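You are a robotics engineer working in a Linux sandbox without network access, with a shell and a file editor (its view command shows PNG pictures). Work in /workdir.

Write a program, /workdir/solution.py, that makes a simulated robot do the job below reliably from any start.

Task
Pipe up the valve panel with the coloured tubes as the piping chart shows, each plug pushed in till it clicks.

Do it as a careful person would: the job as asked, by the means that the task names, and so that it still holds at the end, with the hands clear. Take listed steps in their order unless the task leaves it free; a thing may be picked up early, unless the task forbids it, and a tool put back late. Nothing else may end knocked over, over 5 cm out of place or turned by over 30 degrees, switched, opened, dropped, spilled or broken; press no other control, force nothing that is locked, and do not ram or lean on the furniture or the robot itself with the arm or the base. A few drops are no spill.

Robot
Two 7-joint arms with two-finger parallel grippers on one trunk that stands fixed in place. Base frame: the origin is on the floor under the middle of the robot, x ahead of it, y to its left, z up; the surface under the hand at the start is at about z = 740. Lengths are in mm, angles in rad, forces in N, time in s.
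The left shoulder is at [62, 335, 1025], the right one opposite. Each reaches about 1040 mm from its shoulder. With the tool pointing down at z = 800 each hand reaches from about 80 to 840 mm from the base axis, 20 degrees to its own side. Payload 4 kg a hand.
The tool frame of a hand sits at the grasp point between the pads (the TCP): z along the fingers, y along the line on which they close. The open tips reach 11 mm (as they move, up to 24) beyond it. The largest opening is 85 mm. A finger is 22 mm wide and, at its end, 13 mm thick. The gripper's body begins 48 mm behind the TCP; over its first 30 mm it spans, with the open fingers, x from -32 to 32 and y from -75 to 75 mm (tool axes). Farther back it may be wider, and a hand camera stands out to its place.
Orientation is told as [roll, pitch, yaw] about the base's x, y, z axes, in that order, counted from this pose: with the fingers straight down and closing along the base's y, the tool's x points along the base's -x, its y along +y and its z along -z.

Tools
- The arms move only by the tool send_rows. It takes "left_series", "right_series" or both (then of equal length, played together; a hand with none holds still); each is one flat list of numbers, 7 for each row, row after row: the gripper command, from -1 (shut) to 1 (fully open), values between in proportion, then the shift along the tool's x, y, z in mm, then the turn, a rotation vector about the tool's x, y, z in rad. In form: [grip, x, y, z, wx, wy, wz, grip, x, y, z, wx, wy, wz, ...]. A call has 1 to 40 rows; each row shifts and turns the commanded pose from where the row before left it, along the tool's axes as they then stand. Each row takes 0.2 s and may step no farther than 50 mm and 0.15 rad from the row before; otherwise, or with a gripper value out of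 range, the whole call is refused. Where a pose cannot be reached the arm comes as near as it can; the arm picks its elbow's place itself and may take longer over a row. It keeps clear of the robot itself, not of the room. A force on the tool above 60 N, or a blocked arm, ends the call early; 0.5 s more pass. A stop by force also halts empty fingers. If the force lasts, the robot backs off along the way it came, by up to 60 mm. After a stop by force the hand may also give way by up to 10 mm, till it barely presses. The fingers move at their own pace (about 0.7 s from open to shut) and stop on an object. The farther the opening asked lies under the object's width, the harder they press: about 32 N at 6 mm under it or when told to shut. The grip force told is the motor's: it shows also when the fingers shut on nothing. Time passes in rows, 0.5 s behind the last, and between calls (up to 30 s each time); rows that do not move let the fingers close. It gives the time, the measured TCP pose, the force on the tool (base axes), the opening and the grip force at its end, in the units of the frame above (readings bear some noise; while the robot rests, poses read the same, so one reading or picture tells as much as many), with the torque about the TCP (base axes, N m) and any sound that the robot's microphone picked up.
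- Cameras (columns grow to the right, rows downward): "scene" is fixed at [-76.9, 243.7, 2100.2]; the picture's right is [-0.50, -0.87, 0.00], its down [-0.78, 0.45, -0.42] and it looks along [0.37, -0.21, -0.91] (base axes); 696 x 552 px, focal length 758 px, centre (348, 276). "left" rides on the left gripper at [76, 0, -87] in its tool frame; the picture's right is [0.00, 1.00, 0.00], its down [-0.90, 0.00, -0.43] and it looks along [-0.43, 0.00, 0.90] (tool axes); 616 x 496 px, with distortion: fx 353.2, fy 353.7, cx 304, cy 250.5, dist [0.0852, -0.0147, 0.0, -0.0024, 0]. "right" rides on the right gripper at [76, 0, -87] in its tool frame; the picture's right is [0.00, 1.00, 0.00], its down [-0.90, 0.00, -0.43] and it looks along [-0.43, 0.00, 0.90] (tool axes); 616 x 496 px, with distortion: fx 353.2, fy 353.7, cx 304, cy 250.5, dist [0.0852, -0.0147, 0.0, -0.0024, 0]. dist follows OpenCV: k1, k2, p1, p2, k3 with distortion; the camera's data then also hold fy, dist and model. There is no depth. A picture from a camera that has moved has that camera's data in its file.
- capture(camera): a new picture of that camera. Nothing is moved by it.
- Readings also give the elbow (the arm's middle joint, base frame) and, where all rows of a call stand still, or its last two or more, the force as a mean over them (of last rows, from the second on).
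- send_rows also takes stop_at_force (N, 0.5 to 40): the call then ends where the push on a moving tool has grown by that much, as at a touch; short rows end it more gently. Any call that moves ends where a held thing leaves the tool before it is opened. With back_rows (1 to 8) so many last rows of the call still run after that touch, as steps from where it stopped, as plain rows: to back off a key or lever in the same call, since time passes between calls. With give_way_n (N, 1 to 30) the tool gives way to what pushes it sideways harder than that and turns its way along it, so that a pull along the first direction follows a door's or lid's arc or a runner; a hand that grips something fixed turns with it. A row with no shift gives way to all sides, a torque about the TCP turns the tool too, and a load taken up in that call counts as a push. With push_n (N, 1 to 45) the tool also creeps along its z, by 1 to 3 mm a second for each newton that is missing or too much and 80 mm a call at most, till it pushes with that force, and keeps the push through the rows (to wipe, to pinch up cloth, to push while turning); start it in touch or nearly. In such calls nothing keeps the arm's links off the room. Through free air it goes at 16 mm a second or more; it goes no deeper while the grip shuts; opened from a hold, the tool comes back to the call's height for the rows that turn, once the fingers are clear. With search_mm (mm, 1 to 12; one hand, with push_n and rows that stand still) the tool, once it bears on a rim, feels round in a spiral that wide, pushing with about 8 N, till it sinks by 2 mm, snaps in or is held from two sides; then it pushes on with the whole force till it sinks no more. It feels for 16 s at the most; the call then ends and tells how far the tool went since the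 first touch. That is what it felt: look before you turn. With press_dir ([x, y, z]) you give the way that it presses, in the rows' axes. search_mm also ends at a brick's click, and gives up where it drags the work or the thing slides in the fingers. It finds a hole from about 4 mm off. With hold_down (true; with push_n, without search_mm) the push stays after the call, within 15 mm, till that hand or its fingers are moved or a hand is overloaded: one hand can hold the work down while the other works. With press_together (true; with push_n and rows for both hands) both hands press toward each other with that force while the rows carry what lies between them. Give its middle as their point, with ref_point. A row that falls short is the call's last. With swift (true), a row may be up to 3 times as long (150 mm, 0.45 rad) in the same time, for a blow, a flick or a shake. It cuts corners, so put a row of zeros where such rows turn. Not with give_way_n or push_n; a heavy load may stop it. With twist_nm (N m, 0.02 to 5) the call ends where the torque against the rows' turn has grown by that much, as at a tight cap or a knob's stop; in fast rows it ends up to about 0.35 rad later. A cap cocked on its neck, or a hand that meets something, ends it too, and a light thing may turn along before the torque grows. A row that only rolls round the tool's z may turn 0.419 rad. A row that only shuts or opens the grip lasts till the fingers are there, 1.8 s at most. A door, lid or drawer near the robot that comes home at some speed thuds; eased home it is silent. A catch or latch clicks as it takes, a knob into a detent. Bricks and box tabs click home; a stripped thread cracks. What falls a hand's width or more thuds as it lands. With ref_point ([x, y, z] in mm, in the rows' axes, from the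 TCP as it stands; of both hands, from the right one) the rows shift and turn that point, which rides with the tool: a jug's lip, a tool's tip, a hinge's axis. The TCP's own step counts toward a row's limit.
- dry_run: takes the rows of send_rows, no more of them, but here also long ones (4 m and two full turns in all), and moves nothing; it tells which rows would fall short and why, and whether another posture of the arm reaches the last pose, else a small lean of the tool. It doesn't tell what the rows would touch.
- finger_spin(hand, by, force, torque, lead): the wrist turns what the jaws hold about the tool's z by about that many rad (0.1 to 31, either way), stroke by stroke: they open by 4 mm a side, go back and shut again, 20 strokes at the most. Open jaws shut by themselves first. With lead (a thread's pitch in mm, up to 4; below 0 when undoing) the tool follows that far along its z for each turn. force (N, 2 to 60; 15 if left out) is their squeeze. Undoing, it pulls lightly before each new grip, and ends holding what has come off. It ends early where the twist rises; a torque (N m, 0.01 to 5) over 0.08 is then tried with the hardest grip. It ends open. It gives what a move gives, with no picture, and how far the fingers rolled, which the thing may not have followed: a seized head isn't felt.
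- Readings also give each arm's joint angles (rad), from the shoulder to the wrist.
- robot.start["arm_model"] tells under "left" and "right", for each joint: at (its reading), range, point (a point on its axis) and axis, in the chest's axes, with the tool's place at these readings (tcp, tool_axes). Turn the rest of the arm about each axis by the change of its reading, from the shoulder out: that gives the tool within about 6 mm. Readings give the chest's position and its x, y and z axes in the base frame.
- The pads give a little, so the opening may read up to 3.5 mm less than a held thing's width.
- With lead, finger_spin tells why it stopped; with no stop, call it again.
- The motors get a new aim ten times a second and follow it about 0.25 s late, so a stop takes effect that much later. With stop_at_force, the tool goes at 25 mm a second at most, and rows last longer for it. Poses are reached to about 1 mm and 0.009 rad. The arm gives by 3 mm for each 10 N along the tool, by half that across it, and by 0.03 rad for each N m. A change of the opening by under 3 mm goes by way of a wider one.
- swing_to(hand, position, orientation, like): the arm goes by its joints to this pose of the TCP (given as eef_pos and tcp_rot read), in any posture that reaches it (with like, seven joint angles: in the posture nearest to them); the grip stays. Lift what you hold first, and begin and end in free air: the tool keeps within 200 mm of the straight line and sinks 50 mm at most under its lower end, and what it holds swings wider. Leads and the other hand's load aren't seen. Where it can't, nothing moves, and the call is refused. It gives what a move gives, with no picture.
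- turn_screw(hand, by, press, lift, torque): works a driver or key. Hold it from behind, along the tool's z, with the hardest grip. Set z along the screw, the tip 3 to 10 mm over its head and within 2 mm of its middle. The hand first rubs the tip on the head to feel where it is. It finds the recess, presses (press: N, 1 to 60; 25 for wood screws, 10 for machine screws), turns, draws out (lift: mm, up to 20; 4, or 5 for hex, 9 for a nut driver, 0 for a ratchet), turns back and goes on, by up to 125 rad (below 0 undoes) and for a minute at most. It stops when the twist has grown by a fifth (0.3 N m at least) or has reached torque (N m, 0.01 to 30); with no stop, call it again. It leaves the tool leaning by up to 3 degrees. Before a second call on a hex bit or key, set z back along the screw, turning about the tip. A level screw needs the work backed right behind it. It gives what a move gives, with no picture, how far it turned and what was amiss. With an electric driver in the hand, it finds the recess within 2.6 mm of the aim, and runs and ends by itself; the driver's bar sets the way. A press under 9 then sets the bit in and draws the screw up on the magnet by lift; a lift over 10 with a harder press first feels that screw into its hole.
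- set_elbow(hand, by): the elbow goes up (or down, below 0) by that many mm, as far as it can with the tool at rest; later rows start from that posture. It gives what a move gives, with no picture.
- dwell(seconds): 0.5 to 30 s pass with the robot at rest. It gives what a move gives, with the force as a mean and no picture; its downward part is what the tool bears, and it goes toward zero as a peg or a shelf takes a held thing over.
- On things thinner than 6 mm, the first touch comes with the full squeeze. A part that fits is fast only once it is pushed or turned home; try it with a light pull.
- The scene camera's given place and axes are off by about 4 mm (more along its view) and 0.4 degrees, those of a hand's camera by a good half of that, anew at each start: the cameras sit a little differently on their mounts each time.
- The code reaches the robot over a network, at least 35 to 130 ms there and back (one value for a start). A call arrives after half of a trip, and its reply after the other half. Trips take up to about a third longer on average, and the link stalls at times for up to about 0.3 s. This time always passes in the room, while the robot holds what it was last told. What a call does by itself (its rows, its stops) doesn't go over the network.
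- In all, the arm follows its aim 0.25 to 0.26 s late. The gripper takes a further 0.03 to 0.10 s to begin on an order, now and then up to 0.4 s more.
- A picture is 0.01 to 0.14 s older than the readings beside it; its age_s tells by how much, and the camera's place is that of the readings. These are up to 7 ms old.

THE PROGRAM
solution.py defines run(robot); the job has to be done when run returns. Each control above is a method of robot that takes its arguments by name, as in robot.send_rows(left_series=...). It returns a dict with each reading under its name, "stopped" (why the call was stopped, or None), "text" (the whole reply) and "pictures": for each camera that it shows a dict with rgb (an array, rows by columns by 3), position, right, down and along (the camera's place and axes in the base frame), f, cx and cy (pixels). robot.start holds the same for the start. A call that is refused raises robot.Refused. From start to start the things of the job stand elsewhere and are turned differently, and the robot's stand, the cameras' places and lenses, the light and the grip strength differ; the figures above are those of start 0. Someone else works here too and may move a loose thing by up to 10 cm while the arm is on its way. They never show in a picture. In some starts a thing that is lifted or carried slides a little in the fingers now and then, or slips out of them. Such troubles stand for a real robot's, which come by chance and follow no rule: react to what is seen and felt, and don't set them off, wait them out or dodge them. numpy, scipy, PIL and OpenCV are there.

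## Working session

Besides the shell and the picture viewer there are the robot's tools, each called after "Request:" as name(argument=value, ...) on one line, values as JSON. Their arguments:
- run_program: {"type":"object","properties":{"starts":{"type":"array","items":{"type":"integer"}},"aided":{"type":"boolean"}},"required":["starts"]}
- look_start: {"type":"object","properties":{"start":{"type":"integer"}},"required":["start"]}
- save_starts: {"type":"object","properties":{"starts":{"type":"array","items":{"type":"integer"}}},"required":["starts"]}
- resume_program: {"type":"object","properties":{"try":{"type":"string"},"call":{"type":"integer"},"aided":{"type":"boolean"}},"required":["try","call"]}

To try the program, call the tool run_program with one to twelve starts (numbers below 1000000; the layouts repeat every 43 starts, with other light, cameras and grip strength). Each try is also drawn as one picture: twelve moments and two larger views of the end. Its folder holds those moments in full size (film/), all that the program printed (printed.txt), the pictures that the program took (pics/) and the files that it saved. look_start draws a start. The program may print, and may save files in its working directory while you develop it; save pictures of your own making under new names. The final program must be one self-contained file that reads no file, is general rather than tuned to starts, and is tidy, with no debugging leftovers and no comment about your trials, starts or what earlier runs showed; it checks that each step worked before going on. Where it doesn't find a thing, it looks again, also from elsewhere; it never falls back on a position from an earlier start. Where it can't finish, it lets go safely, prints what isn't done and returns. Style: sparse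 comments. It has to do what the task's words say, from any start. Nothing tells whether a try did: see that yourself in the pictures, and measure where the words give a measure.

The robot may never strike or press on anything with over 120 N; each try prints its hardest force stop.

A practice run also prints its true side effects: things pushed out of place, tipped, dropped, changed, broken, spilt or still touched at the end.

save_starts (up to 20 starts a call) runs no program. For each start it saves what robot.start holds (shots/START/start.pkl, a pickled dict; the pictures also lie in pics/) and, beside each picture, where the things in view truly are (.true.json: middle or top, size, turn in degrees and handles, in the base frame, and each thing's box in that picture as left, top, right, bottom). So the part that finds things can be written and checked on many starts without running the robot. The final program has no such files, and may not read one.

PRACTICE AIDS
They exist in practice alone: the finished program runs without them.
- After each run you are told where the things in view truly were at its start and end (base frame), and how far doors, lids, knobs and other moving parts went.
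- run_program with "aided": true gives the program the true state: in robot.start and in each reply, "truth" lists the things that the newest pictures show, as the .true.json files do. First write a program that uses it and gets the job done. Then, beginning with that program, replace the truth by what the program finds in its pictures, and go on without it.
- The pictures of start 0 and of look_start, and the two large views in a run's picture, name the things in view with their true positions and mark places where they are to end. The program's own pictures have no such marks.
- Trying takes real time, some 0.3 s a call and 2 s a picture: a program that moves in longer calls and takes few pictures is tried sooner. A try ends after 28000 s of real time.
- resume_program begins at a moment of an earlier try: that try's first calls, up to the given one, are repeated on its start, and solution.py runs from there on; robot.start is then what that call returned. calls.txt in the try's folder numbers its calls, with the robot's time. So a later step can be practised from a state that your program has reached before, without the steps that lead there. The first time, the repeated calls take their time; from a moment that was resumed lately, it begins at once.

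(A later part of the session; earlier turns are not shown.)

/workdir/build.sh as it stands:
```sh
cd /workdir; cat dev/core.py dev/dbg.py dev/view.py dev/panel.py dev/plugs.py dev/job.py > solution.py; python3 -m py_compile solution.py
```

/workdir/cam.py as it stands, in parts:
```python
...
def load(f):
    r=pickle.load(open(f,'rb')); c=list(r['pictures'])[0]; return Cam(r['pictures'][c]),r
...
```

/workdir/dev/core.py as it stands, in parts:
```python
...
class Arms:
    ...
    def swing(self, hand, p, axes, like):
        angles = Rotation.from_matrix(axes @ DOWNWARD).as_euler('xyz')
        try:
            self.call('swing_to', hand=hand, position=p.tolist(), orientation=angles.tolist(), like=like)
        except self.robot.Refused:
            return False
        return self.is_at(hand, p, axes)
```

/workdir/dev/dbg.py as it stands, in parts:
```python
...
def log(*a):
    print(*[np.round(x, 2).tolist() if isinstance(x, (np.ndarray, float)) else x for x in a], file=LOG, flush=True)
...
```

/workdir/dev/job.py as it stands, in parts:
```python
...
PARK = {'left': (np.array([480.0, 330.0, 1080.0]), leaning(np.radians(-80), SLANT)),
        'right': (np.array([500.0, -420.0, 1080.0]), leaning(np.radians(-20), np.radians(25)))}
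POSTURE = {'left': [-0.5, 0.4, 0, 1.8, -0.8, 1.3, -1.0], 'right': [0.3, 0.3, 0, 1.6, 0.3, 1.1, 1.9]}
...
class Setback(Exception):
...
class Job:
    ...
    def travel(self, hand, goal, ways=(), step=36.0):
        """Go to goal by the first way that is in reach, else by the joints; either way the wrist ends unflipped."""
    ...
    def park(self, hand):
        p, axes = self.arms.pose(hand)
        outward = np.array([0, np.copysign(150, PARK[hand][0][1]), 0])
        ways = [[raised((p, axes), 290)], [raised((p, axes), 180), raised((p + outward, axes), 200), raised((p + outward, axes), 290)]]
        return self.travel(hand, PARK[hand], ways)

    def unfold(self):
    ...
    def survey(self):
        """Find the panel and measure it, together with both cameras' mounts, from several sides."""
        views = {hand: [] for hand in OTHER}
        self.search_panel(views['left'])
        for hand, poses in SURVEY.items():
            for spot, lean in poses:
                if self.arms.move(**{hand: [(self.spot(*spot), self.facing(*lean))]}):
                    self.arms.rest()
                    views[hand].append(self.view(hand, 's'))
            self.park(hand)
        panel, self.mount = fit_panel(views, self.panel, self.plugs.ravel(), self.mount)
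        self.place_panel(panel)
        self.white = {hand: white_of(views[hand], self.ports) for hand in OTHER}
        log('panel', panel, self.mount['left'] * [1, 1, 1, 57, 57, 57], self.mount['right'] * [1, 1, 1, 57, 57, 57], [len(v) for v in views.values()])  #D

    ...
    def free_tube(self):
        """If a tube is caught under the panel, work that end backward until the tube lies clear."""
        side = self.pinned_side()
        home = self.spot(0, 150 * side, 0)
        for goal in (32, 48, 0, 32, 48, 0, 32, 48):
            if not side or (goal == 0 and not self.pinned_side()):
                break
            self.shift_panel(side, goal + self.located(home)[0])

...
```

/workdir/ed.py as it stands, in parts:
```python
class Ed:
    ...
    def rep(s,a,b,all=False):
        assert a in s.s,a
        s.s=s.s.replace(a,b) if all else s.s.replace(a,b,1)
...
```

```bash
cd /workdir && cat dev/view.py dev/panel.py dev/plugs.py dev/dbg.py; cat ev.sh lf.sh; cat dev/inject.py dev/pin.py
```

```text
FINGER_ROW = 275


class View:
    """One hand-camera picture; mount is the camera's correction, a shift and a turn in its own axes."""

    def __init__(self, picture, mount=np.zeros(6), white=np.ones(3)):
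        self.rgb = (picture['rgb'] / white).astype(np.float32)
        u, _, v = np.linalg.svd(np.column_stack([picture['right'], picture['down'], picture['along']]))
        self.given = np.array(picture['position'], float), u @ v
        self.focal = np.array([picture['f'], picture.get('fy', picture['f'])])
        self.centre = np.array([picture['cx'], picture['cy']], float)
        self.lens = np.array(picture.get('dist', np.zeros(5)), float)
        self.remount(mount)

    def remount(self, mount):
        self.eye = self.given[0] + self.given[1] @ mount[:3]
        self.axes = self.given[1] @ rotation(mount[3:])

    def project(self, points):
        c = (points - self.eye) @ self.axes
        depth = np.maximum(c[..., 2], 1e-3)
        x, y = np.clip(c[..., 0] / depth, -1.5, 1.5), np.clip(c[..., 1] / depth, -1.5, 1.5)
        k1, k2, p1, p2, k3 = self.lens
        r = x * x + y * y
        g = 1 + r * (k1 + r * (k2 + r * k3))
        bent = np.stack([x * g + 2 * p1 * x * y + p2 * (r + 2 * x * x), y * g + p1 * (r + 2 * y * y) + 2 * p2 * x * y], -1)
        return bent * self.focal + self.centre

    def sample(self, image, points, outside=0.0):
        """The image's values where the points project."""
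        pixels = self.project(points)
        return ndimage.map_coordinates(image, [pixels[..., 1], pixels[..., 0]], order=1, cval=outside)

    def rays(self, pixels):
        x = cv2.undistortPoints(((pixels - self.centre) / self.focal).reshape(-1, 1, 2), np.eye(3), self.lens)[:, 0]
        d = np.c_[x, np.ones(len(x))] @ self.axes.T
        return d / np.linalg.norm(d, axis=1)[:, None]

    def likeness(self, colour):
        """Per pixel, from 0 to 1, how well it matches a tube colour or the pins' brass."""
        r, g, b = np.moveaxis(self.rgb, 2, 0)
        value, low, high = {
            'red': lambda: ((r - np.maximum(g, b)) / (r + 20), 0.22, 0.42),
            'blue': lambda: (np.minimum(b - r, 2.5 * (b - g)) / (b + 20), 0.33, 0.48),
            'yellow': lambda: (np.minimum(g - b, 2 * (r - b)) / (r + 20), 0.2, 0.42),
            'brass': lambda: (np.minimum(r - b, 1.6 * (g - b)) / (r + 20), 0.16, 0.34),
        }[colour]()
        return np.clip((value - low) / (high - low), 0, 1)

    def blueness(self):
        r, g, b = np.moveaxis(self.rgb, 2, 0)
        return (b - r) / (r + g + b + 60)


def plane(x0, x1, y0, y1, z, step=1.0):
    x, y = np.meshgrid(np.arange(x0, x1, step), np.arange(y0, y1, step), indexing='ij')
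    return np.stack([x, y, np.full_like(x, z)], -1)


TABLE_Z = 740.0
PANEL_HEIGHT, PORT_PITCH, ROW_GAP = 46.0, 56.0, 92.0


def port_grid(x, y, yaw):
    """Ports as [row, column]: front row first, columns from the robot's left."""
    back, right = heading(yaw), heading(yaw - np.pi / 2)
    return (np.array([x, y, TABLE_Z + PANEL_HEIGHT]) + (np.arange(2) - 0.5)[:, None, None] * ROW_GAP * back
            + (np.arange(6) - 2.5)[:, None] * PORT_PITCH * right)


def ring_response(view, grid, step):
    """How much each point of a level grid looks like the middle of a port's blue ring."""
    k = np.arange(-int(12 / step), int(12 / step) + 1) * step
    r = np.hypot(*np.meshgrid(k, k))
    ring, inner, outer = (np.clip((half - abs(r - mid)) / step + 0.5, 0, 1) for mid, half in ((7, 1.3), (0, 4.5), (10.8, 1.2)))
    blue = view.sample(view.blueness(), grid).astype(np.float32)
    ring, inner, outer = (cv2.filter2D(blue, -1, (m / m.sum()).astype(np.float32)) for m in (ring, inner, outer))
    return ring - np.maximum(outer, (inner + outer) / 2)


def plug_response(view, grid, colour):
    """How much each point of a level grid looks like a port with a plug of this colour in it."""
    paint = view.sample(view.likeness(colour), grid + 14 * UP).astype(np.float32)
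    return 0.08 * cv2.morphologyEx(paint, cv2.MORPH_OPEN, cv2.getStructuringElement(cv2.MORPH_ELLIPSE, (9, 9)))


def find_panel(views, plugs):
    """The panel's x, y and yaw, or None; plugs tells for each port the colour of the plug in it, if any."""
    grid = plane(300, 850, -450, 450, TABLE_Z + PANEL_HEIGHT)
    maps, peaks = {}, {}
    for plug in set(plugs):
        layers = [plug_response(v, grid, plug) if plug else ndimage.maximum_filter(ring_response(v, grid, 1.0), 5) for v in views]
        maps[plug] = smooth = ndimage.gaussian_filter(np.max(layers, 0), 3 if plug else 2)
        peaks[plug] = grid[(smooth == ndimage.maximum_filter(smooth, 15)) & (smooth > 0.025)][:, :2]
    best, found = 0, None
    for yaw in np.radians(np.arange(-45, 45.1, 0.5)):
        layout = port_grid(0, 0, yaw).reshape(12, 3)[:, :2]
        middles = np.vstack([peaks[plug] - offset for plug, offset in zip(plugs, layout)])
        score = sum(np.minimum(ndimage.map_coordinates(maps[plug], (middles + offset - grid[0, 0, :2]).T, order=1), 0.08)
                    for plug, offset in zip(plugs, layout))
        if len(score) and score.max() > best:
            best, found = score.max(), np.r_[middles[score.argmax()], yaw]
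    if found is None:
        return None
    seen = [maps[plug][tuple((port - grid[0, 0])[:2].astype(int))] > 0.03 if plug else any(find_ring(v, port, 12) is not None for v in views)
            for plug, port in zip(plugs, port_grid(*found).reshape(12, 3))]
    return found if sum(seen) >= 11 else None


def find_ring(view, port, reach=7.0):
    """Where the ring near a port appears, as a point at the port's height; None if it is not seen."""
    step, half = 0.5, reach + 13
    grid = plane(port[0] - half, port[0] + half, port[1] - half, port[1] + half, port[2], step)
    response = ring_response(view, grid, step)
    response[np.linalg.norm(grid - port, axis=2) > reach] = 0
    weight = np.maximum(0, response - 0.8 * response.max())
    seen = (grid * weight[..., None]).sum((0, 1)) / max(weight.sum(), 1e-9)
    return seen if response.max() > 0.035 and np.linalg.norm(seen - port) < reach - 1 else None


def fit_panel(views, rough, plugs, mounts):
    """Fit the port grid and both cameras' mounts to the rings of the free ports; views maps hand to pictures."""
    ports = port_grid(*rough).reshape(12, 3)
    sightings = []
    for k, hand in enumerate(views):
        for view in views[hand]:
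            rings = {i: find_ring(view, port, 12) for i, port in enumerate(ports) if not plugs[i]}
            rings = {i: view.project(ring) for i, ring in rings.items() if ring is not None}
            if rings:
                sightings.append((k, view, list(rings), np.array(list(rings.values()))))
    mount_error, reading_error = np.repeat([2.0, 0.004], 3), np.repeat([0.7, 0.002], 3)
    known = np.array([mounts[hand] for hand in views])
    spread = np.r_[10, 10, 0.05, np.tile(mount_error, 2), np.tile(reading_error, len(sightings))]

    def misfit(x):
        grid, errors, offsets = port_grid(*(rough + x[:3])).reshape(12, 3), [x / spread], x[3:].reshape(-1, 6)
        for i, (k, view, which, pixels) in enumerate(sightings):
            view.remount(known[k] + offsets[k] + offsets[2 + i])
            errors.append(np.arcsinh((view.project(grid[which]) - pixels) / 0.5).ravel())
        return np.concatenate(errors)

    x = optimize.least_squares(misfit, np.zeros(len(spread)), x_scale=spread).x
    return rough + x[:3], dict(zip(views, known + x[3:15].reshape(2, 6)))


def white_of(views, ports):
    """A camera's colour cast, from the grey front block between the ports."""
    between = (ports[0, 1:] + ports[0, :-1]) / 2
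    greys = np.vstack([np.stack([v.sample(v.rgb[..., k], between) for k in range(3)], -1) for v in views])
    grey = np.median(greys[greys.sum(1) > 0.6 * greys.sum(1).max()], 0)
    return grey / grey.mean()


# A plug along its axis, from its middle toward the pin's tip.
BODY_BACK, BODY_FRONT, PIN_TIP = -14.5, 7.5, 20.5
BODY_RADIUS, PIN_RADIUS, COLLAR_RADIUS = 7.1, 3.0, 4.2
LYING_Z = TABLE_Z + 6.5
COLOURS = ('red', 'blue', 'yellow')


class TableMap:
    """The tubes' colours as they lie on the table, merged from some views."""

    def __init__(self, views, x0, x1, y0, y1):
        self.views, self.grid = views, plane(x0, x1, y0, y1, LYING_Z)
        rating = []
        for view in views:
            sight = np.ones(view.rgb.shape[:2], np.float32)
            sight[FINGER_ROW:] = 0.01
            down = (view.eye[2] - LYING_Z) / np.linalg.norm(self.grid - view.eye, axis=2)
            rating.append(view.sample(cv2.erode(sight, np.ones((9, 9)), borderValue=0), self.grid) * down)
        choice = np.argmax(rating, 0)
        self.layers = {c: np.choose(choice, [v.sample(v.likeness(c), self.grid) for v in views]) for c in COLOURS + ('brass',)}
        self.layers['anything'] = np.max(list(self.layers.values()), 0)
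        disc = cv2.getStructuringElement(cv2.MORPH_ELLIPSE, (11, 11))
        self.layers['plugs'] = cv2.morphologyEx(self.layers['anything'], cv2.MORPH_OPEN, disc)

    def at(self, layer, middle, yaw, along, across):
        """Values on a patch laid out from plugs' middles, along and across their axes."""
        s, w = (v.ravel() for v in np.meshgrid(along, across))
        c, n = np.cos(yaw)[..., None], np.sin(yaw)[..., None]
        x = (middle[..., 0] - self.grid[0, 0, 0])[..., None] + s * c - w * n
        y = (middle[..., 1] - self.grid[0, 0, 1])[..., None] + s * n + w * c
        return ndimage.map_coordinates(layer, [x, y], order=1)

    def plugs(self, colour):
        """(middle, yaw of the pin, score) of each lying plug of this colour."""
        paint, brass = self.layers[colour], self.layers['brass']
        thick = ndimage.gaussian_filter(paint, 4)
        peaks = (thick == ndimage.maximum_filter(thick, 7)) & (thick > 0.6)
        yaw = np.radians(np.arange(0, 360, 4.0))[:, None]
        found = []
        for peak in self.grid[peaks][np.argsort(-thick[peaks])][:40]:
            near = peak + plane(-4, 5, -4, 5, 0, 1.0).reshape(-1, 3)
            middle = near + 3.5 * np.stack([np.cos(yaw), np.sin(yaw), 0 * yaw], -1)

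            def mean(layer, along, across):
                return self.at(layer, middle, yaw, along, across).mean(-1)

            body = mean(paint, np.linspace(-13, 6, 6), [-5.5, -2, 2, 5.5])
            score = (body - 0.4 * mean(paint, np.linspace(-13, 6, 4), [-9.5, 9.5])
                     - 0.4 * mean(paint, [-17, 10.5], [-6.5, 6.5]) - 0.3 * mean(paint, [-18.5, -17], [-1, 1])
                     + 0.4 * mean(brass, [10, 13, 16, 18], [-1, 1]) + 0.3 * mean(paint, [-23, -26, -29, -32], [0])
                     - 0.15 * mean(paint, [25, 29, 33], [0]))
            i, j = np.unravel_index(score.argmax(), score.shape)
            if score[i, j] > 0.85 and body[i, j] > 0.7:
                found.append((middle[i, j], yaw[i, 0], score[i, j]))
        found.sort(key=lambda plug: -plug[2])
        return [a for i, a in enumerate(found) if all(np.linalg.norm(a[0] - b[0]) > 12 for b in found[:i])]

    def strands(self, colour):
        """(point, yaw) along the lying tubes of this colour."""
        paint = self.layers[colour]
        points = self.grid[::2, ::2][paint[::2, ::2] > 0.6]
        if not len(points):
            return []
        yaw = np.radians(np.arange(0, 180, 7.5))[:, None]
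        along = np.arange(-18, 19, 4)
        score = self.at(paint, points, yaw, along, [0]).mean(-1) - self.at(paint, points, yaw, along, [-5, 5]).mean(-1)
        return [(p, yaw[i, 0]) for p, i, best in zip(points, score.argmax(0), score.max(0)) if best > 0.6]

    def burden(self, colour, middle, yaw):
        """How much other tubes touch or cross the tube behind this plug, counting more near the plug."""
        point, course, total = middle - 20 * heading(yaw), yaw + np.pi, 0
        turns = np.linspace(-0.45, 0.45, 13)
        for weight in np.linspace(1, 0.1, 22):
            fit = self.at(self.layers[colour], point, course + turns, np.arange(3, 22, 2), [0]).mean(-1) - 0.3 * abs(turns)
            course += turns[fit.argmax()]
            point = point + 8 * heading(course)
            total += weight * self.cover('anything', point, course, [-2, 2], np.array([5.5, 7.5]))
        return total

    def cover(self, layer, middle, yaw, along, across):
        """How much of two patches, one on each side of a line, is covered."""
        return self.at(self.layers[layer], middle, np.array(yaw), along, np.r_[-across, across]).mean()


class PlugSight:
    """The pixels of one view around a plug, to be matched with its outline."""

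    def __init__(self, view, colour, middle, axis, margin, hidden=None, before=None, weights=(1, 1)):
        ends = view.project(middle + np.outer([BODY_BACK, PIN_TIP], axis))
        self.pixel = np.linalg.norm(middle - view.eye) / view.focal[0]
        reach = (BODY_RADIUS + margin) / self.pixel
        low = np.maximum(ends.min(0) - reach, 0).astype(int)
        high = np.minimum(ends.max(0) + reach, view.rgb.shape[1::-1]).astype(int)
        stride = 2 if self.pixel < 0.4 else 1
        pixels = np.mgrid[low[0]:max(high[0], low[0]):stride, low[1]:max(high[1], low[1]):stride].reshape(2, -1).T
        self.eye, self.rays = view.eye, view.rays(pixels) if len(pixels) else np.zeros((0, 3))
        keep = np.ones(len(pixels), bool) if hidden is None else ~hidden(self.eye, self.rays)
        if before is not None:
            clutter = cv2.dilate(np.maximum(before.likeness(colour), before.likeness('brass')), np.ones((3, 3)))
            keep &= clutter[pixels[:, 1], pixels[:, 0]] < 0.3
        self.rays, (u, v) = self.rays[keep], pixels[keep].T
        self.weights, self.alike = weights, 0.5 * (colour == 'yellow')
        self.paint = view.likeness(colour)[v, u]
        self.brass = cv2.morphologyEx(view.likeness('brass'), cv2.MORPH_CLOSE, np.ones((3, 3)))[v, u]

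    def outline(self, middle, axis, blur):
        """Per pixel, how much of the coloured body and of the pin shows."""
        normal = np.cross(self.rays, axis)
        cos = np.maximum(np.linalg.norm(normal, axis=1), 0.05)
        sin, offset = self.rays @ axis, self.eye - middle
        across = abs(normal @ offset) / cos
        along = (offset @ axis - sin * (self.rays @ offset)) / cos ** 2

        def cylinder(radius, start, end):
            cap = np.sqrt(np.maximum(radius ** 2 - across ** 2, 0)) * abs(sin)
            return np.minimum(radius - across, np.minimum(along - start, end - along) * cos + cap)

        tip = PIN_RADIUS - np.hypot(across, (along - np.clip(along, BODY_FRONT, PIN_TIP - PIN_RADIUS)) * cos)
        body, collar, pin = (0.5 + 0.5 * np.tanh(d / max(blur, self.pixel)) for d in (
            cylinder(BODY_RADIUS, BODY_BACK, BODY_FRONT), cylinder(COLLAR_RADIUS, -PIN_TIP, BODY_BACK), tip))
        return (body * (1 - collar), pin * (1 - body)) if offset @ axis < 0 else (body * (1 - pin), pin)

    def misfit(self, middle, axis, blur):
        body, pin = self.outline(middle, axis, blur)
        return np.r_[self.weights[0] * (self.paint - body - self.alike * pin),
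                     self.weights[1] * (self.brass - pin - (self.alike > 0) * body)]

    def match(self, middle, axis):
        """Shares of the body's and the pin's outline that show the right colour."""
        body, pin = self.outline(middle, axis, 0)
        return [seen @ share / (share.sum() + 5) for seen, share in ((self.paint, body), (self.brass, pin))]


def fit_plug(sights, place, spread, start=None):
    """Fit place(x) -> (middle, axis) to the sights, and tell the misfit; x is expected to stray from 0 by spread."""
    x = np.zeros(len(spread)) if start is None else np.array(start, float)
    for blur in (2.5, 1.2, 0.5):
        fit = optimize.least_squares(lambda x: np.concatenate([s.misfit(*place(x), blur) for s in sights] + [x / spread]),
                                     x, x_scale=spread, max_nfev=25, ftol=1e-4)
        x = fit.x
    return (*place(x), fit.cost)


import pickle
LOG = open('log.txt', 'w')
def log(*a):
    print(*[np.round(x, 2).tolist() if isinstance(x, (np.ndarray, float)) else x for x in a], file=LOG, flush=True)
_call = Arms.call
def _logged(self, tool, **k):
    r = _call(self, tool, **k)
    self.ncall = getattr(self, 'ncall', 0) + 1
    hands = [h for h in ('left', 'right') if h + '_series' in k or k.get('hand') == h] or ['left', 'right']
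    extra = [l for l in r['text'].splitlines() if not l.startswith(('left', 'right', 'chest', 'clock'))]
    if r['stopped'] and 'as much as was asked' not in r['stopped']: log('STOP t%.0f' % r['clock'], r['stopped'][:160])
    if 'heard' in r['text'] and 'snap' not in r['text']: log('SOUND t%.0f' % r['clock'], *[l for l in extra if 'heard' in l])
    if tool == 'dwell': hands = hands[:1]
    for h in hands:
        log('  t%.1f' % r['clock'], h[0], r[h + '_eef_pos'], np.degrees(lean_of(self.pose(h)[1], h)).round().astype(int).tolist(),
            'F', r.get(h + '_mean force', r[h + '_wrist_force']), 'o', r[h + '_opening'], 'q', np.round(r[h + '_joint angles'], 1).tolist(), 'ez', round(r[h + '_elbow'][2]), *extra)
    return r
Arms.call = _logged
_reach = Arms.can_reach
def _lreach(self, **paths):
    ok = _reach(self, **paths)
    if not ok: log('NOREACH', *[x for h, p in paths.items() for x in (h, p[-1][0].round(), np.degrees(lean_of(p[-1][1], h)).round())], self.dry[:150])
    return ok
Arms.can_reach = _lreach
NPIC = [0]
def cap(A, c, tag='', **extra):
    r = A.robot.capture(camera=c); NPIC[0] += 1
    name = f'c{NPIC[0]:03d}_{c}_{tag}'
    pickle.dump(dict(r, state={k: v for k, v in A.state.items() if k not in ('pictures', 'truth')}, **extra), open(name + '.pkl', 'wb'))
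    log('pic', name); A.truth = r.get('truth', [])
    return r
def truly(A, p):
    T = [t for t in A.truth if 'plug' in t['name']]
    if not T: return ''
    t = min(T, key=lambda t: np.linalg.norm(t['centre'] - p))
    return 'TRUE %s tilt %s' % (np.round(t['centre'] - p, 1).tolist(), t.get('tilt'))
for r in "$@"; do echo "## $r"; grep -E '^(===|SETBACK|STOP|SOUND|TURN|GRASP|INSERT [a-z]* \[\]|pinch|SWING)' /workdir/runs/$r/log.txt | cut -c1-${W:-130} | sed 's/=== TUBE/T/' | awk '/^TURN/{k=$3" "$5" "$7; if(k!=last){if(o)print ""; printf "TURN tilt %s az %s yaw %s:",$3,$5,$7}; printf " %s=%s",$8,$9; last=k; o=1; next} {last=""} /^GRASP tilt [0-9] twist 0/{next} /^T /{printf "%s%s", (o?"":"| "), $0 " | "; o=1; next} {if(o)print ""; o=0; print}'; echo; done
grep -v '^pic' /workdir/runs/$1/log.txt | sed 's/ q \[[^]]*\] ez [0-9]*//' | awk -v a=$2 -v b=$3 '/^  t[0-9]/{t=substr($1,2)+0} t>=a&&t<=b' | cut -c1-${4:-170}

import sys as _sys
# (tubes piped so far, caller, nth move of that caller): hands that lose their plug after that move
FAULTS = {(0, 'bring', 1): ['left'], (1, 'plug_front', 1): ['right'], (2, 'hand_over', 1): ['left'],
          (3, 'bring', 3): ['left'], (4, 'plug_front', 2): ['right'], (5, 'hand_over', 2): ['left']}
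_seen = {}
_move = Job.move
def _faulty(self, step=36.0, **paths):
    _move(self, step, **paths)
    key = len(self.piped), _sys._getframe(1).f_code.co_name
    _seen[key] = _seen.get(key, 0) + 1
    for hand in FAULTS.get(key + (_seen[key],), []):
        log('SOUND INJECT', hand, key)
        self.arms.set_gap(hand, 30); self.arms.set_gap(hand, 0)
    self.check_grips()
Job.move = _faulty

def run(robot):
    job = Job(robot); arms = job.arms
    job.unfold(); job.survey()
    job.free_tube()
    job.look('left', job.spot(-20, 170, 200), job.facing(-180, -20))
```

```bash
cd /workdir && ls runs | tail -20; for r in 022_18 022_19; do ls -d runs/*${r#*_}* ; done 2>/dev/null | tail; 
```

```text
030_start15
031_start15
032_start101
032_start15
032_start58
033_start15
034_start101
034_start15
034_start58
035_start101
035_start15
035_start58
036_start101
036_start144
036_start15
036_start58
037_start101
037_start144
037_start15
037_start58
runs/018_start13
runs/018_start2
runs/018_start8
runs/022_start18
runs/019_start11
runs/019_start13
runs/019_start2
runs/019_start3
runs/019_start4
runs/022_start19
```

```bash
cd /workdir && for r in 022_start18 022_start19 037_start101; do echo "## $r"; grep -E '^  t[0-9.]+ r \[(49[89]|50[01])\.[0-9]+, -4(19|20|21)' runs/$r/log.txt | sed 's/F .* q/q/' | cut -c1-130; grep -E '^  t[0-9.]+ l \[(47[89]|48[01])\.[0-9]+, 3(29|30|31)' runs/$r/log.txt | sed 's/F .* q/q/' | cut -c1-130; done; python3 - <<'E'
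import pickle,glob
s=pickle.load(open(sorted(glob.glob('/workdir/shots/*/start.pkl'))[0],'rb'))
for h in ('left','right'):
    print(h,[ (j['range']) for j in s['arm_model'][h]['joints']] if 'joints' in s['arm_model'][h] else s['arm_model'][h])
E
```

```text
## 022_start18
## 022_start19
## 037_start101
  t4.8 r [499.6, -421.3, 1080.1] [-20, 25] q [-0.3, 0.0, -0.2, 1.8, 0.1, 0.9, 2.9] ez 1448
  t198.5 r [500.8, -419.9, 1078.5] [-20, 25] q [0.2, 0.0, 0.3, 1.8, 0.1, 0.9, 2.9] ez 1445
  t303.9 r [500.7, -420.9, 1079.3] [-20, 25] q [0.4, 0.0, 0.6, 1.8, 0.1, 0.9, 2.9] ez 1444
  t430.7 r [501.6, -420.4, 1080.8] [-20, 25] q [1.0, 0.0, 1.2, 1.8, 0.0, 0.9, 3.0] ez 1445
  t633.0 r [500.1, -420.8, 1079.7] [-20, 25] q [2.0, -0.9, 1.0, 1.8, 1.2, 1.7, 1.9] ez 1277
  t736.0 r [499.7, -420.3, 1080.1] [-20, 25] q [2.0, -0.9, 1.0, 1.8, 1.2, 1.7, 1.9] ez 1278
  t16.1 l [479.1, 330.1, 1079.7] [-80, 45] q [-0.7, 0.4, -0.2, 1.6, -0.7, 1.5, -1.1] ez 1418
  t53.1 l [479.2, 331.9, 1079.2] [-80, 45] q [-0.3, 0.4, 0.3, 1.6, -0.8, 1.6, -1.0] ez 1415
  t58.2 l [479.2, 331.9, 1079.3] [-80, 45] q [-0.3, 0.4, 0.3, 1.6, -0.8, 1.6, -1.0] ez 1415
  t65.5 l [479.2, 331.9, 1079.2] [-80, 45] q [-0.3, 0.4, 0.3, 1.6, -0.8, 1.6, -1.0] ez 1415
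  t69.1 l [479.2, 331.9, 1079.3] [-80, 45] q [-0.3, 0.4, 0.3, 1.6, -0.8, 1.6, -1.0] ez 1415
  t172.1 l [481.3, 331.2, 1080.1] [-80, 45] q [-0.0, 0.4, 0.7, 1.6, -0.9, 1.7, -0.9] ez 1408
  t177.2 l [481.2, 330.9, 1079.6] [-80, 45] q [-0.0, 0.4, 0.7, 1.6, -0.9, 1.7, -0.9] ez 1407
  t182.3 l [480.2, 330.4, 1078.7] [-80, 45] q [-0.0, 0.4, 0.7, 1.6, -0.9, 1.7, -0.9] ez 1407
  t189.6 l [480.2, 330.5, 1078.7] [-80, 45] q [-0.0, 0.4, 0.7, 1.6, -0.9, 1.7, -0.9] ez 1407
  t193.2 l [480.2, 330.5, 1078.7] [-80, 45] q [-0.0, 0.4, 0.7, 1.6, -0.9, 1.7, -0.9] ez 1408
  t201.9 l [480.2, 330.0, 1079.8] [-80, 45] q [-0.0, 0.4, 0.7, 1.6, -0.9, 1.7, -0.9] ez 1406
  t245.6 l [480.9, 330.0, 1081.7] [-80, 45] q [-0.0, 0.4, 0.7, 1.6, -0.9, 1.7, -0.9] ez 1410
  t323.2 l [479.4, 331.6, 1080.0] [-80, 45] q [0.0, 0.4, 0.8, 1.6, -0.9, 1.7, -0.8] ez 1403
  t404.0 l [479.7, 330.9, 1078.8] [-80, 45] q [0.1, 0.5, 1.0, 1.6, -1.0, 1.8, -0.8] ez 1397
  t409.2 l [479.6, 330.9, 1078.7] [-80, 45] q [0.1, 0.5, 1.0, 1.6, -1.0, 1.8, -0.8] ez 1397
  t414.3 l [479.6, 330.8, 1078.7] [-80, 45] q [0.1, 0.5, 1.0, 1.6, -1.0, 1.8, -0.8] ez 1397
  t421.6 l [479.6, 330.8, 1078.7] [-80, 45] q [0.1, 0.5, 1.0, 1.6, -1.0, 1.8, -0.8] ez 1397
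  t425.4 l [479.6, 330.8, 1078.7] [-80, 45] q [0.1, 0.5, 1.0, 1.6, -1.0, 1.8, -0.8] ez 1397
  t434.3 l [479.4, 329.3, 1078.4] [-80, 45] q [0.1, 0.5, 1.0, 1.6, -1.0, 1.8, -0.8] ez 1394
  t481.4 l [479.7, 330.4, 1081.8] [-80, 45] q [0.1, 0.5, 1.0, 1.6, -1.0, 1.8, -0.8] ez 1400
  t513.2 l [478.7, 330.3, 1079.5] [-80, 45] q [0.1, 0.5, 1.0, 1.6, -1.0, 1.8, -0.8] ez 1397
  t518.6 l [478.7, 330.1, 1079.6] [-80, 45] q [0.1, 0.5, 1.0, 1.6, -1.0, 1.8, -0.8] ez 1397
  t523.6 l [478.7, 330.1, 1079.6] [-80, 45] q [0.1, 0.5, 1.0, 1.6, -1.0, 1.8, -0.8] ez 1397
  t530.9 l [478.5, 330.1, 1079.7] [-80, 45] q [0.1, 0.5, 1.0, 1.6, -1.0, 1.8, -0.8] ez 1397
  t534.6 l [478.5, 330.2, 1079.7] [-80, 45] q [0.1, 0.5, 1.0, 1.6, -1.0, 1.8, -0.8] ez 1397
  t543.7 l [479.4, 330.6, 1080.4] [-80, 45] q [0.1, 0.5, 1.0, 1.6, -1.0, 1.8, -0.8] ez 1399
  t621.7 l [481.3, 329.0, 1079.8] [-80, 45] q [0.1, 0.5, 1.0, 1.6, -1.0, 1.8, -0.8] ez 1397
  t703.4 l [480.9, 330.7, 1082.4] [-80, 45] q [0.1, 0.5, 1.0, 1.6, -1.0, 1.8, -0.8] ez 1397
  t734.6 l [478.5, 330.6, 1079.3] [-80, 45] q [0.2, 0.5, 1.0, 1.6, -1.0, 1.8, -0.8] ez 1393grep: runs/022_start18/log.txt: No such file or directory
grep: runs/022_start18/log.txt: No such file or directory
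grep: runs/022_start19/log.txt: No such file or directory
grep: runs/022_start19/log.txt: No such file or directory
Traceback (most recent call last):
  File "<stdin>", line 4, in <module>
KeyError: 'arm_model'
```

```bash
cd /workdir && for r in $(ls -d runs/019_* runs/020_* runs/021_* | head -12); do echo "## $r"; grep -E '^  t[0-9.]+ r \[(49[89]|50[01])\.[0-9]+, -4(19|20|21)' $r/log.txt | sed 's/.* q /q/; s/ ez.*//' | awk '{printf "%s%s%s ", $1,$2,$3} END{print ""}'; grep -E '^  t[0-9.]+ l \[(47[89]|48[01])\.[0-9]+, 3(29|30|31)' $r/log.txt | sed 's/.* q /q/; s/ ez.*//' | uniq | awk '{printf "%s%s%s ", $1,$2,$3} END{print ""}'; done; python3 - <<'E'
import pickle,glob
for f in sorted(glob.glob('/workdir/shots/*/start.pkl'))[:1]:
    s=pickle.load(open(f,'rb'))
    print(s.keys())
E
```

```text
## runs/019_start11
q[-0.5,0.1,-0.4, q[-0.3,0.0,-0.1, q[-0.4,0.1,-0.3, q[-0.5,0.1,-0.4, q[-0.2,0.0,-0.1, q[-0.0,0.0,0.1, 
q[-0.7,0.4,-0.2, q[-0.6,0.4,-0.1, q[-0.4,0.4,0.2, 
## runs/019_start13
q[-0.2,0.0,-0.1, q[0.2,0.0,0.3, q[0.0,0.0,0.2, q[-0.1,0.0,0.1, 
q[-0.7,0.4,-0.2, 
## runs/019_start2
q[-0.5,0.1,-0.4, q[-0.2,0.0,-0.0, q[0.2,0.0,0.4, q[0.1,0.0,0.2, q[0.0,0.0,0.2, q[-0.0,0.0,0.1, q[-0.0,0.0,0.1, 
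q[-0.7,0.4,-0.2, q[-0.5,0.4,-0.0, q[-0.4,0.4,0.2, 
## runs/019_start3
q[-0.3,0.0,-0.2, q[-0.1,0.0,0.1, q[-0.4,0.0,-0.3, 
q[-0.6,0.4,-0.2, 
## runs/019_start4
q[-0.3,0.0,-0.2, q[0.1,0.0,0.2, q[0.0,0.0,0.2, 
q[-0.6,0.4,-0.2, q[-0.3,0.4,0.3, 
## runs/020_start10
q[-0.4,0.1,-0.3, q[-0.0,0.0,0.1, q[0.0,0.0,0.2, q[-0.0,0.0,0.1, q[-0.0,0.0,0.1, q[-0.2,0.0,-0.0, 
q[-0.6,0.4,-0.2, q[-0.3,0.4,0.3, q[-0.2,0.4,0.4, 
## runs/020_start12
q[-0.5,0.1,-0.4, q[-0.2,0.0,-0.0, q[-0.1,0.0,0.0, q[-0.1,0.0,0.1, q[-0.0,0.0,0.1, 
q[-0.6,0.4,-0.2, q[-0.8,0.4,-0.4, 
## runs/020_start14
q[-0.6,0.1,-0.5, q[-0.0,0.0,0.1, q[-0.1,0.0,0.1, q[-0.1,0.0,0.1, q[-0.1,0.0,0.1, q[-0.1,0.0,0.1, 
q[-0.7,0.4,-0.2, q[-0.6,0.4,-0.1, q[-0.2,0.4,0.4, q[-0.4,0.4,0.1, 
## runs/020_start5
q[-0.5,0.1,-0.4, q[-0.1,0.0,0.1, q[-0.1,0.0,0.1, q[0.3,0.0,0.5, 
q[-0.6,0.4,-0.2, 
## runs/020_start6
q[-0.4,0.0,-0.2, q[0.1,0.0,0.3, q[0.1,0.0,0.3, q[-0.0,0.0,0.1, 
q[-0.6,0.4,-0.2, q[-0.4,0.4,0.2, 
## runs/020_start9
q[-0.5,0.1,-0.3, q[0.0,0.0,0.2, q[-0.1,0.0,0.0, 
q[-0.7,0.4,-0.2, q[-0.4,0.4,0.1, 
## runs/021_start15
q[-0.3,0.0,-0.2, q[-0.0,0.0,0.1, q[-0.0,0.0,0.1, q[-0.0,0.0,0.1, q[-0.3,0.0,-0.1, q[-0.4,0.0,-0.2, q[-1.3,0.2,-1.3, q[-2.6,-0.1,-2.3, q[-2.6,-0.1,-2.3, q[-2.7,-0.1,-2.4, q[-2.6,-0.1,-2.3, q[-2.6,-0.1,-2.3, q[-2.5,-0.1,-2.2, q[-0.7,0.1,-0.6, q[-0.7,0.1,-0.6, q[-0.7,0.1,-0.6, q[-0.7,0.1,-0.6, q[-0.7,0.1,-0.6, q[-0.7,0.1,-0.6, q[-0.7,0.1,-0.6, q[-0.7,0.1,-0.6, 
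q[-0.6,0.4,-0.2, q[-0.3,0.4,0.4, q[-0.2,0.4,0.5, q[-0.4,0.4,0.2, q[-0.6,0.4,-0.1, q[-0.5,0.4,-0.0, q[-0.2,0.4,0.5, q[-0.1,0.4,0.6, q[-0.1,0.4,0.5, q[-0.2,0.4,0.5, q[-0.2,0.4,0.5, q[-0.5,0.4,-0.0, q[-0.3,0.4,0.4, q[-0.7,0.4,-0.3, q[-1.0,0.4,-0.7, q[-0.7,0.4,-0.3, q[-0.7,0.4,-0.2, q[-0.6,0.4,-0.2, q[-0.1,0.4,0.6, q[-0.0,0.4,0.7, q[-0.2,0.4,0.5, q[-0.2,0.4,0.4, q[-0.6,0.4,-0.2, q[-0.5,0.4,-0.0, q[-1.3,0.8,-1.4, q[-0.6,0.4,-0.2, q[-0.6,0.4,-0.1, q[-1.0,0.4,-0.7, q[-1.1,0.5,-0.9, q[-1.1,0.5,-0.9, 
dict_keys(['stopped', 'text', 'clock', 'left_eef_pos', 'left_tcp_rot', 'left_wrist_force', 'left_wrist_torque', 'left_opening', 'left_grip_force', 'left_joint angles', 'left_elbow', 'right_eef_pos', 'right_tcp_rot', 'right_wrist_force', 'right_wrist_torque', 'right_opening', 'right_grip_force', 'right_joint angles', 'right_elbow', 'chest position', 'chest axes', 'pictures'])
```

```bash
cd /workdir && for r in 15 58 101 144; do echo "## $r"; grep -E '^(panel|SOUND JOG)' runs/037_start$r/log.txt | cut -c1-110; done; cat ed.py
```

```text
## 15
panel [553.39, 29.22, 0.07] [3.14, 0.34, -3.75, -0.07, 0.1, 0.11] [0.46, 1.42, 3.64, -0.05, -0.02, 0.08] [5, 4
SOUND JOG 32.0 [-5.61, 5.48, -18.17] [25.46, 154.17, 91.8] 45.5 [0.09, 0.19, -1.2]
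panel [571.39, 35.12, -0.03] [2.79, -0.17, -3.17, -0.09, 0.08, 0.07] [0.42, 1.47, 4.56, -0.05, -0.11, -0.01] [
SOUND JOG 15.86 [0.03, -0.01, -0.23] [12.53, 147.71, 79.0] 0.0 [0.01, -0.01, 0.02]
panel [571.04, 35.29, -0.03] [2.89, -0.31, -2.84, -0.09, 0.09, 0.04] [0.13, 0.72, 4.27, -0.12, -0.08, 0.01] [5
SOUND JOG -31.72 [0.06, 0.4, -0.11] [-42.64, 150.06, 92.2] 0.0 [0.02, 0.0, 0.01]
panel [556.07, 38.38, 0.04] [3.01, 0.32, -3.0, -0.15, 0.02, 0.17] [0.46, 0.28, 4.23, -0.16, 0.05, 0.11] [5, 4]
SOUND JOG 24.65 [-0.28, 0.05, -0.2] [21.17, 149.15, 79.4] 0.2 [0.03, 0.02, 0.02]
panel [557.02, 38.33, 0.03] [2.85, -0.75, -3.23, -0.13, 0.03, 0.31] [0.58, -0.24, 3.85, -0.3, -0.05, 0.2] [5, 
SOUND JOG 38.85 [-5.34, 7.65, -18.02] [35.54, 155.32, 82.4] 45.8 [0.08, 0.09, -1.26]
panel [580.09, 43.43, -0.09] [3.43, -0.34, -3.53, -0.15, 0.07, 0.25] [-0.41, -0.5, 3.29, -0.18, -0.1, 0.17] [5
## 58
panel [552.92, 29.8, 0.07] [0.71, -1.46, 6.33, -0.13, 0.18, -0.0] [2.78, 1.92, 0.44, -0.07, -0.08, 0.18] [5, 4
SOUND JOG 32.0 [-5.84, 6.5, -18.13] [27.41, 156.98, 83.6] 45.5 [0.09, 0.07, -1.22]
panel [571.76, 33.68, -0.03] [0.32, -2.35, 7.04, -0.32, 0.38, -0.3] [3.02, 0.43, 2.38, -0.24, -0.08, -0.24] [5
SOUND JOG 15.21 [-3.27, 1.85, -19.42] [11.25, 152.87, 82.9] 44.5 [-0.01, 0.02, -0.92]
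panel [580.34, 36.84, -0.08] [0.38, -1.76, 6.3, -0.2, 0.24, -0.21] [3.15, 1.85, 0.63, -0.14, -0.13, -0.04] [5,
## 101
panel [552.75, 29.4, 0.07] [1.66, -0.48, 1.98, -0.01, 0.01, -0.05] [0.59, -0.53, 2.86, 0.02, -0.27, 0.16] [5, 
SOUND JOG 32.0 [-7.52, 7.61, -18.19] [23.47, 156.19, 83.2] 44.4 [0.02, 0.22, -1.71]
panel [571.58, 33.52, -0.02] [1.77, -0.77, 1.77, -0.01, -0.0, 0.04] [0.28, -0.68, 3.54, -0.01, -0.27, 0.17] [5
SOUND JOG 15.66 [-3.62, 0.5, -19.27] [7.05, 149.77, 80.8] 43.9 [0.02, 0.06, -1.05]
panel [579.25, 34.95, -0.06] [1.66, -1.06, 2.53, -0.02, 0.09, 0.04] [1.3, -0.37, 3.7, -0.05, -0.31, 0.1] [5, 4
SOUND JOG -45.5 [7.18, -5.93, -21.06] [-61.14, 152.34, 82.6] 45.5 [-0.14, -0.29, 1.6]
panel [542.36, 49.67, 0.06] [2.35, -0.82, 1.84, 0.04, -0.08, 0.07] [0.45, -1.29, 3.72, -0.08, -0.24, 0.22] [5,
SOUND JOG 39.56 [-7.1, 7.58, -17.88] [34.82, 157.21, 80.8] 45.5 [0.0, 0.23, -1.75]
panel [566.48, 52.95, -0.06] [1.74, -0.96, 2.1, -0.03, 0.04, 0.07] [0.2, -0.78, 3.06, 0.01, -0.28, 0.13] [5, 4
SOUND JOG 17.04 [-3.74, 1.36, -19.32] [8.36, 151.38, 80.9] 43.9 [0.02, 0.1, -1.22]
panel [575.93, 54.74, -0.1] [1.94, -1.66, 2.65, -0.01, -0.03, -0.02] [1.23, -0.42, 3.31, 0.02, -0.21, 0.17] [5
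SOUND JOG -45.37 [6.21, -5.75, -20.59] [-56.76, 149.21, 85.8] 45.7 [-0.13, -0.3, 1.59]
## 144
panel [553.7, 29.22, 0.07] [-0.01, -2.83, -1.09, -0.05, 0.01, -0.11] [1.8, -0.24, -3.89, -0.13, -0.23, 0.2] [5
SOUND JOG 32.0 [-5.65, 4.0, -18.96] [25.27, 153.86, 79.5] 45.1 [0.04, 0.15, -1.33]
panel [569.32, 33.57, -0.03] [0.36, -2.1, -1.44, -0.12, -0.11, -0.15] [1.35, -0.28, -4.61, -0.12, -0.34, 0.22]
SOUND JOG 17.87 [-4.51, 3.29, -19.0] [7.58, 151.11, 82.0] 44.3 [-0.01, 0.07, -1.24]
panel [577.68, 36.15, -0.08] [0.21, -2.85, -1.65, -0.14, -0.1, -0.15] [1.33, -0.49, -5.29, -0.19, -0.29, 0.24]
class Ed:
    def __init__(s,p): s.p='/workdir/dev/'+p; s.s=open(s.p).read()
    def rep(s,a,b,all=False):
        assert a in s.s,a
        s.s=s.s.replace(a,b) if all else s.s.replace(a,b,1)
    def between(s,a,b,new):
        i=s.s.index(a); j=s.s.index(b,i) if b else len(s.s); s.s=s.s[:i]+new+s.s[j:]
    def __enter__(s): return s
    def __exit__(s,t,*a):
        if t is None: open(s.p,'w').write(s.s)
```

```bash
cd /workdir && python3 - <<'E'
from ed import Ed
with Ed('job.py') as e:
    e.rep("""        return self.travel(hand, PARK[hand], ways)
""","""        if self.travel(hand, PARK[hand], ways) and abs(self.arms.state[hand + '_joint angles'][2]) > 0.75:
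            # The shoulder winds up over many moves.
            self.arms.swing(hand, *PARK[hand], POSTURE[hand])
            log('SWING unwind', hand, self.arms.state[hand + '_joint angles'])  #D
""")
    e.rep("""            self.park(hand)
        panel, self.mount""","""            self.park(hand)
            if not views[hand]:
                raise Setback(f'the {hand} hand cannot view the panel')
        panel, self.mount""")
    e.rep("for goal in (32, 48, 0, 32, 48, 0, 32, 48):","for goal in (32, 48, 0, 32, 48):")
E
grep -n "= self.park\|return self.park\|if self.park\|not self.park" dev/job.py; sh build.sh
```

```text
(no output)
```

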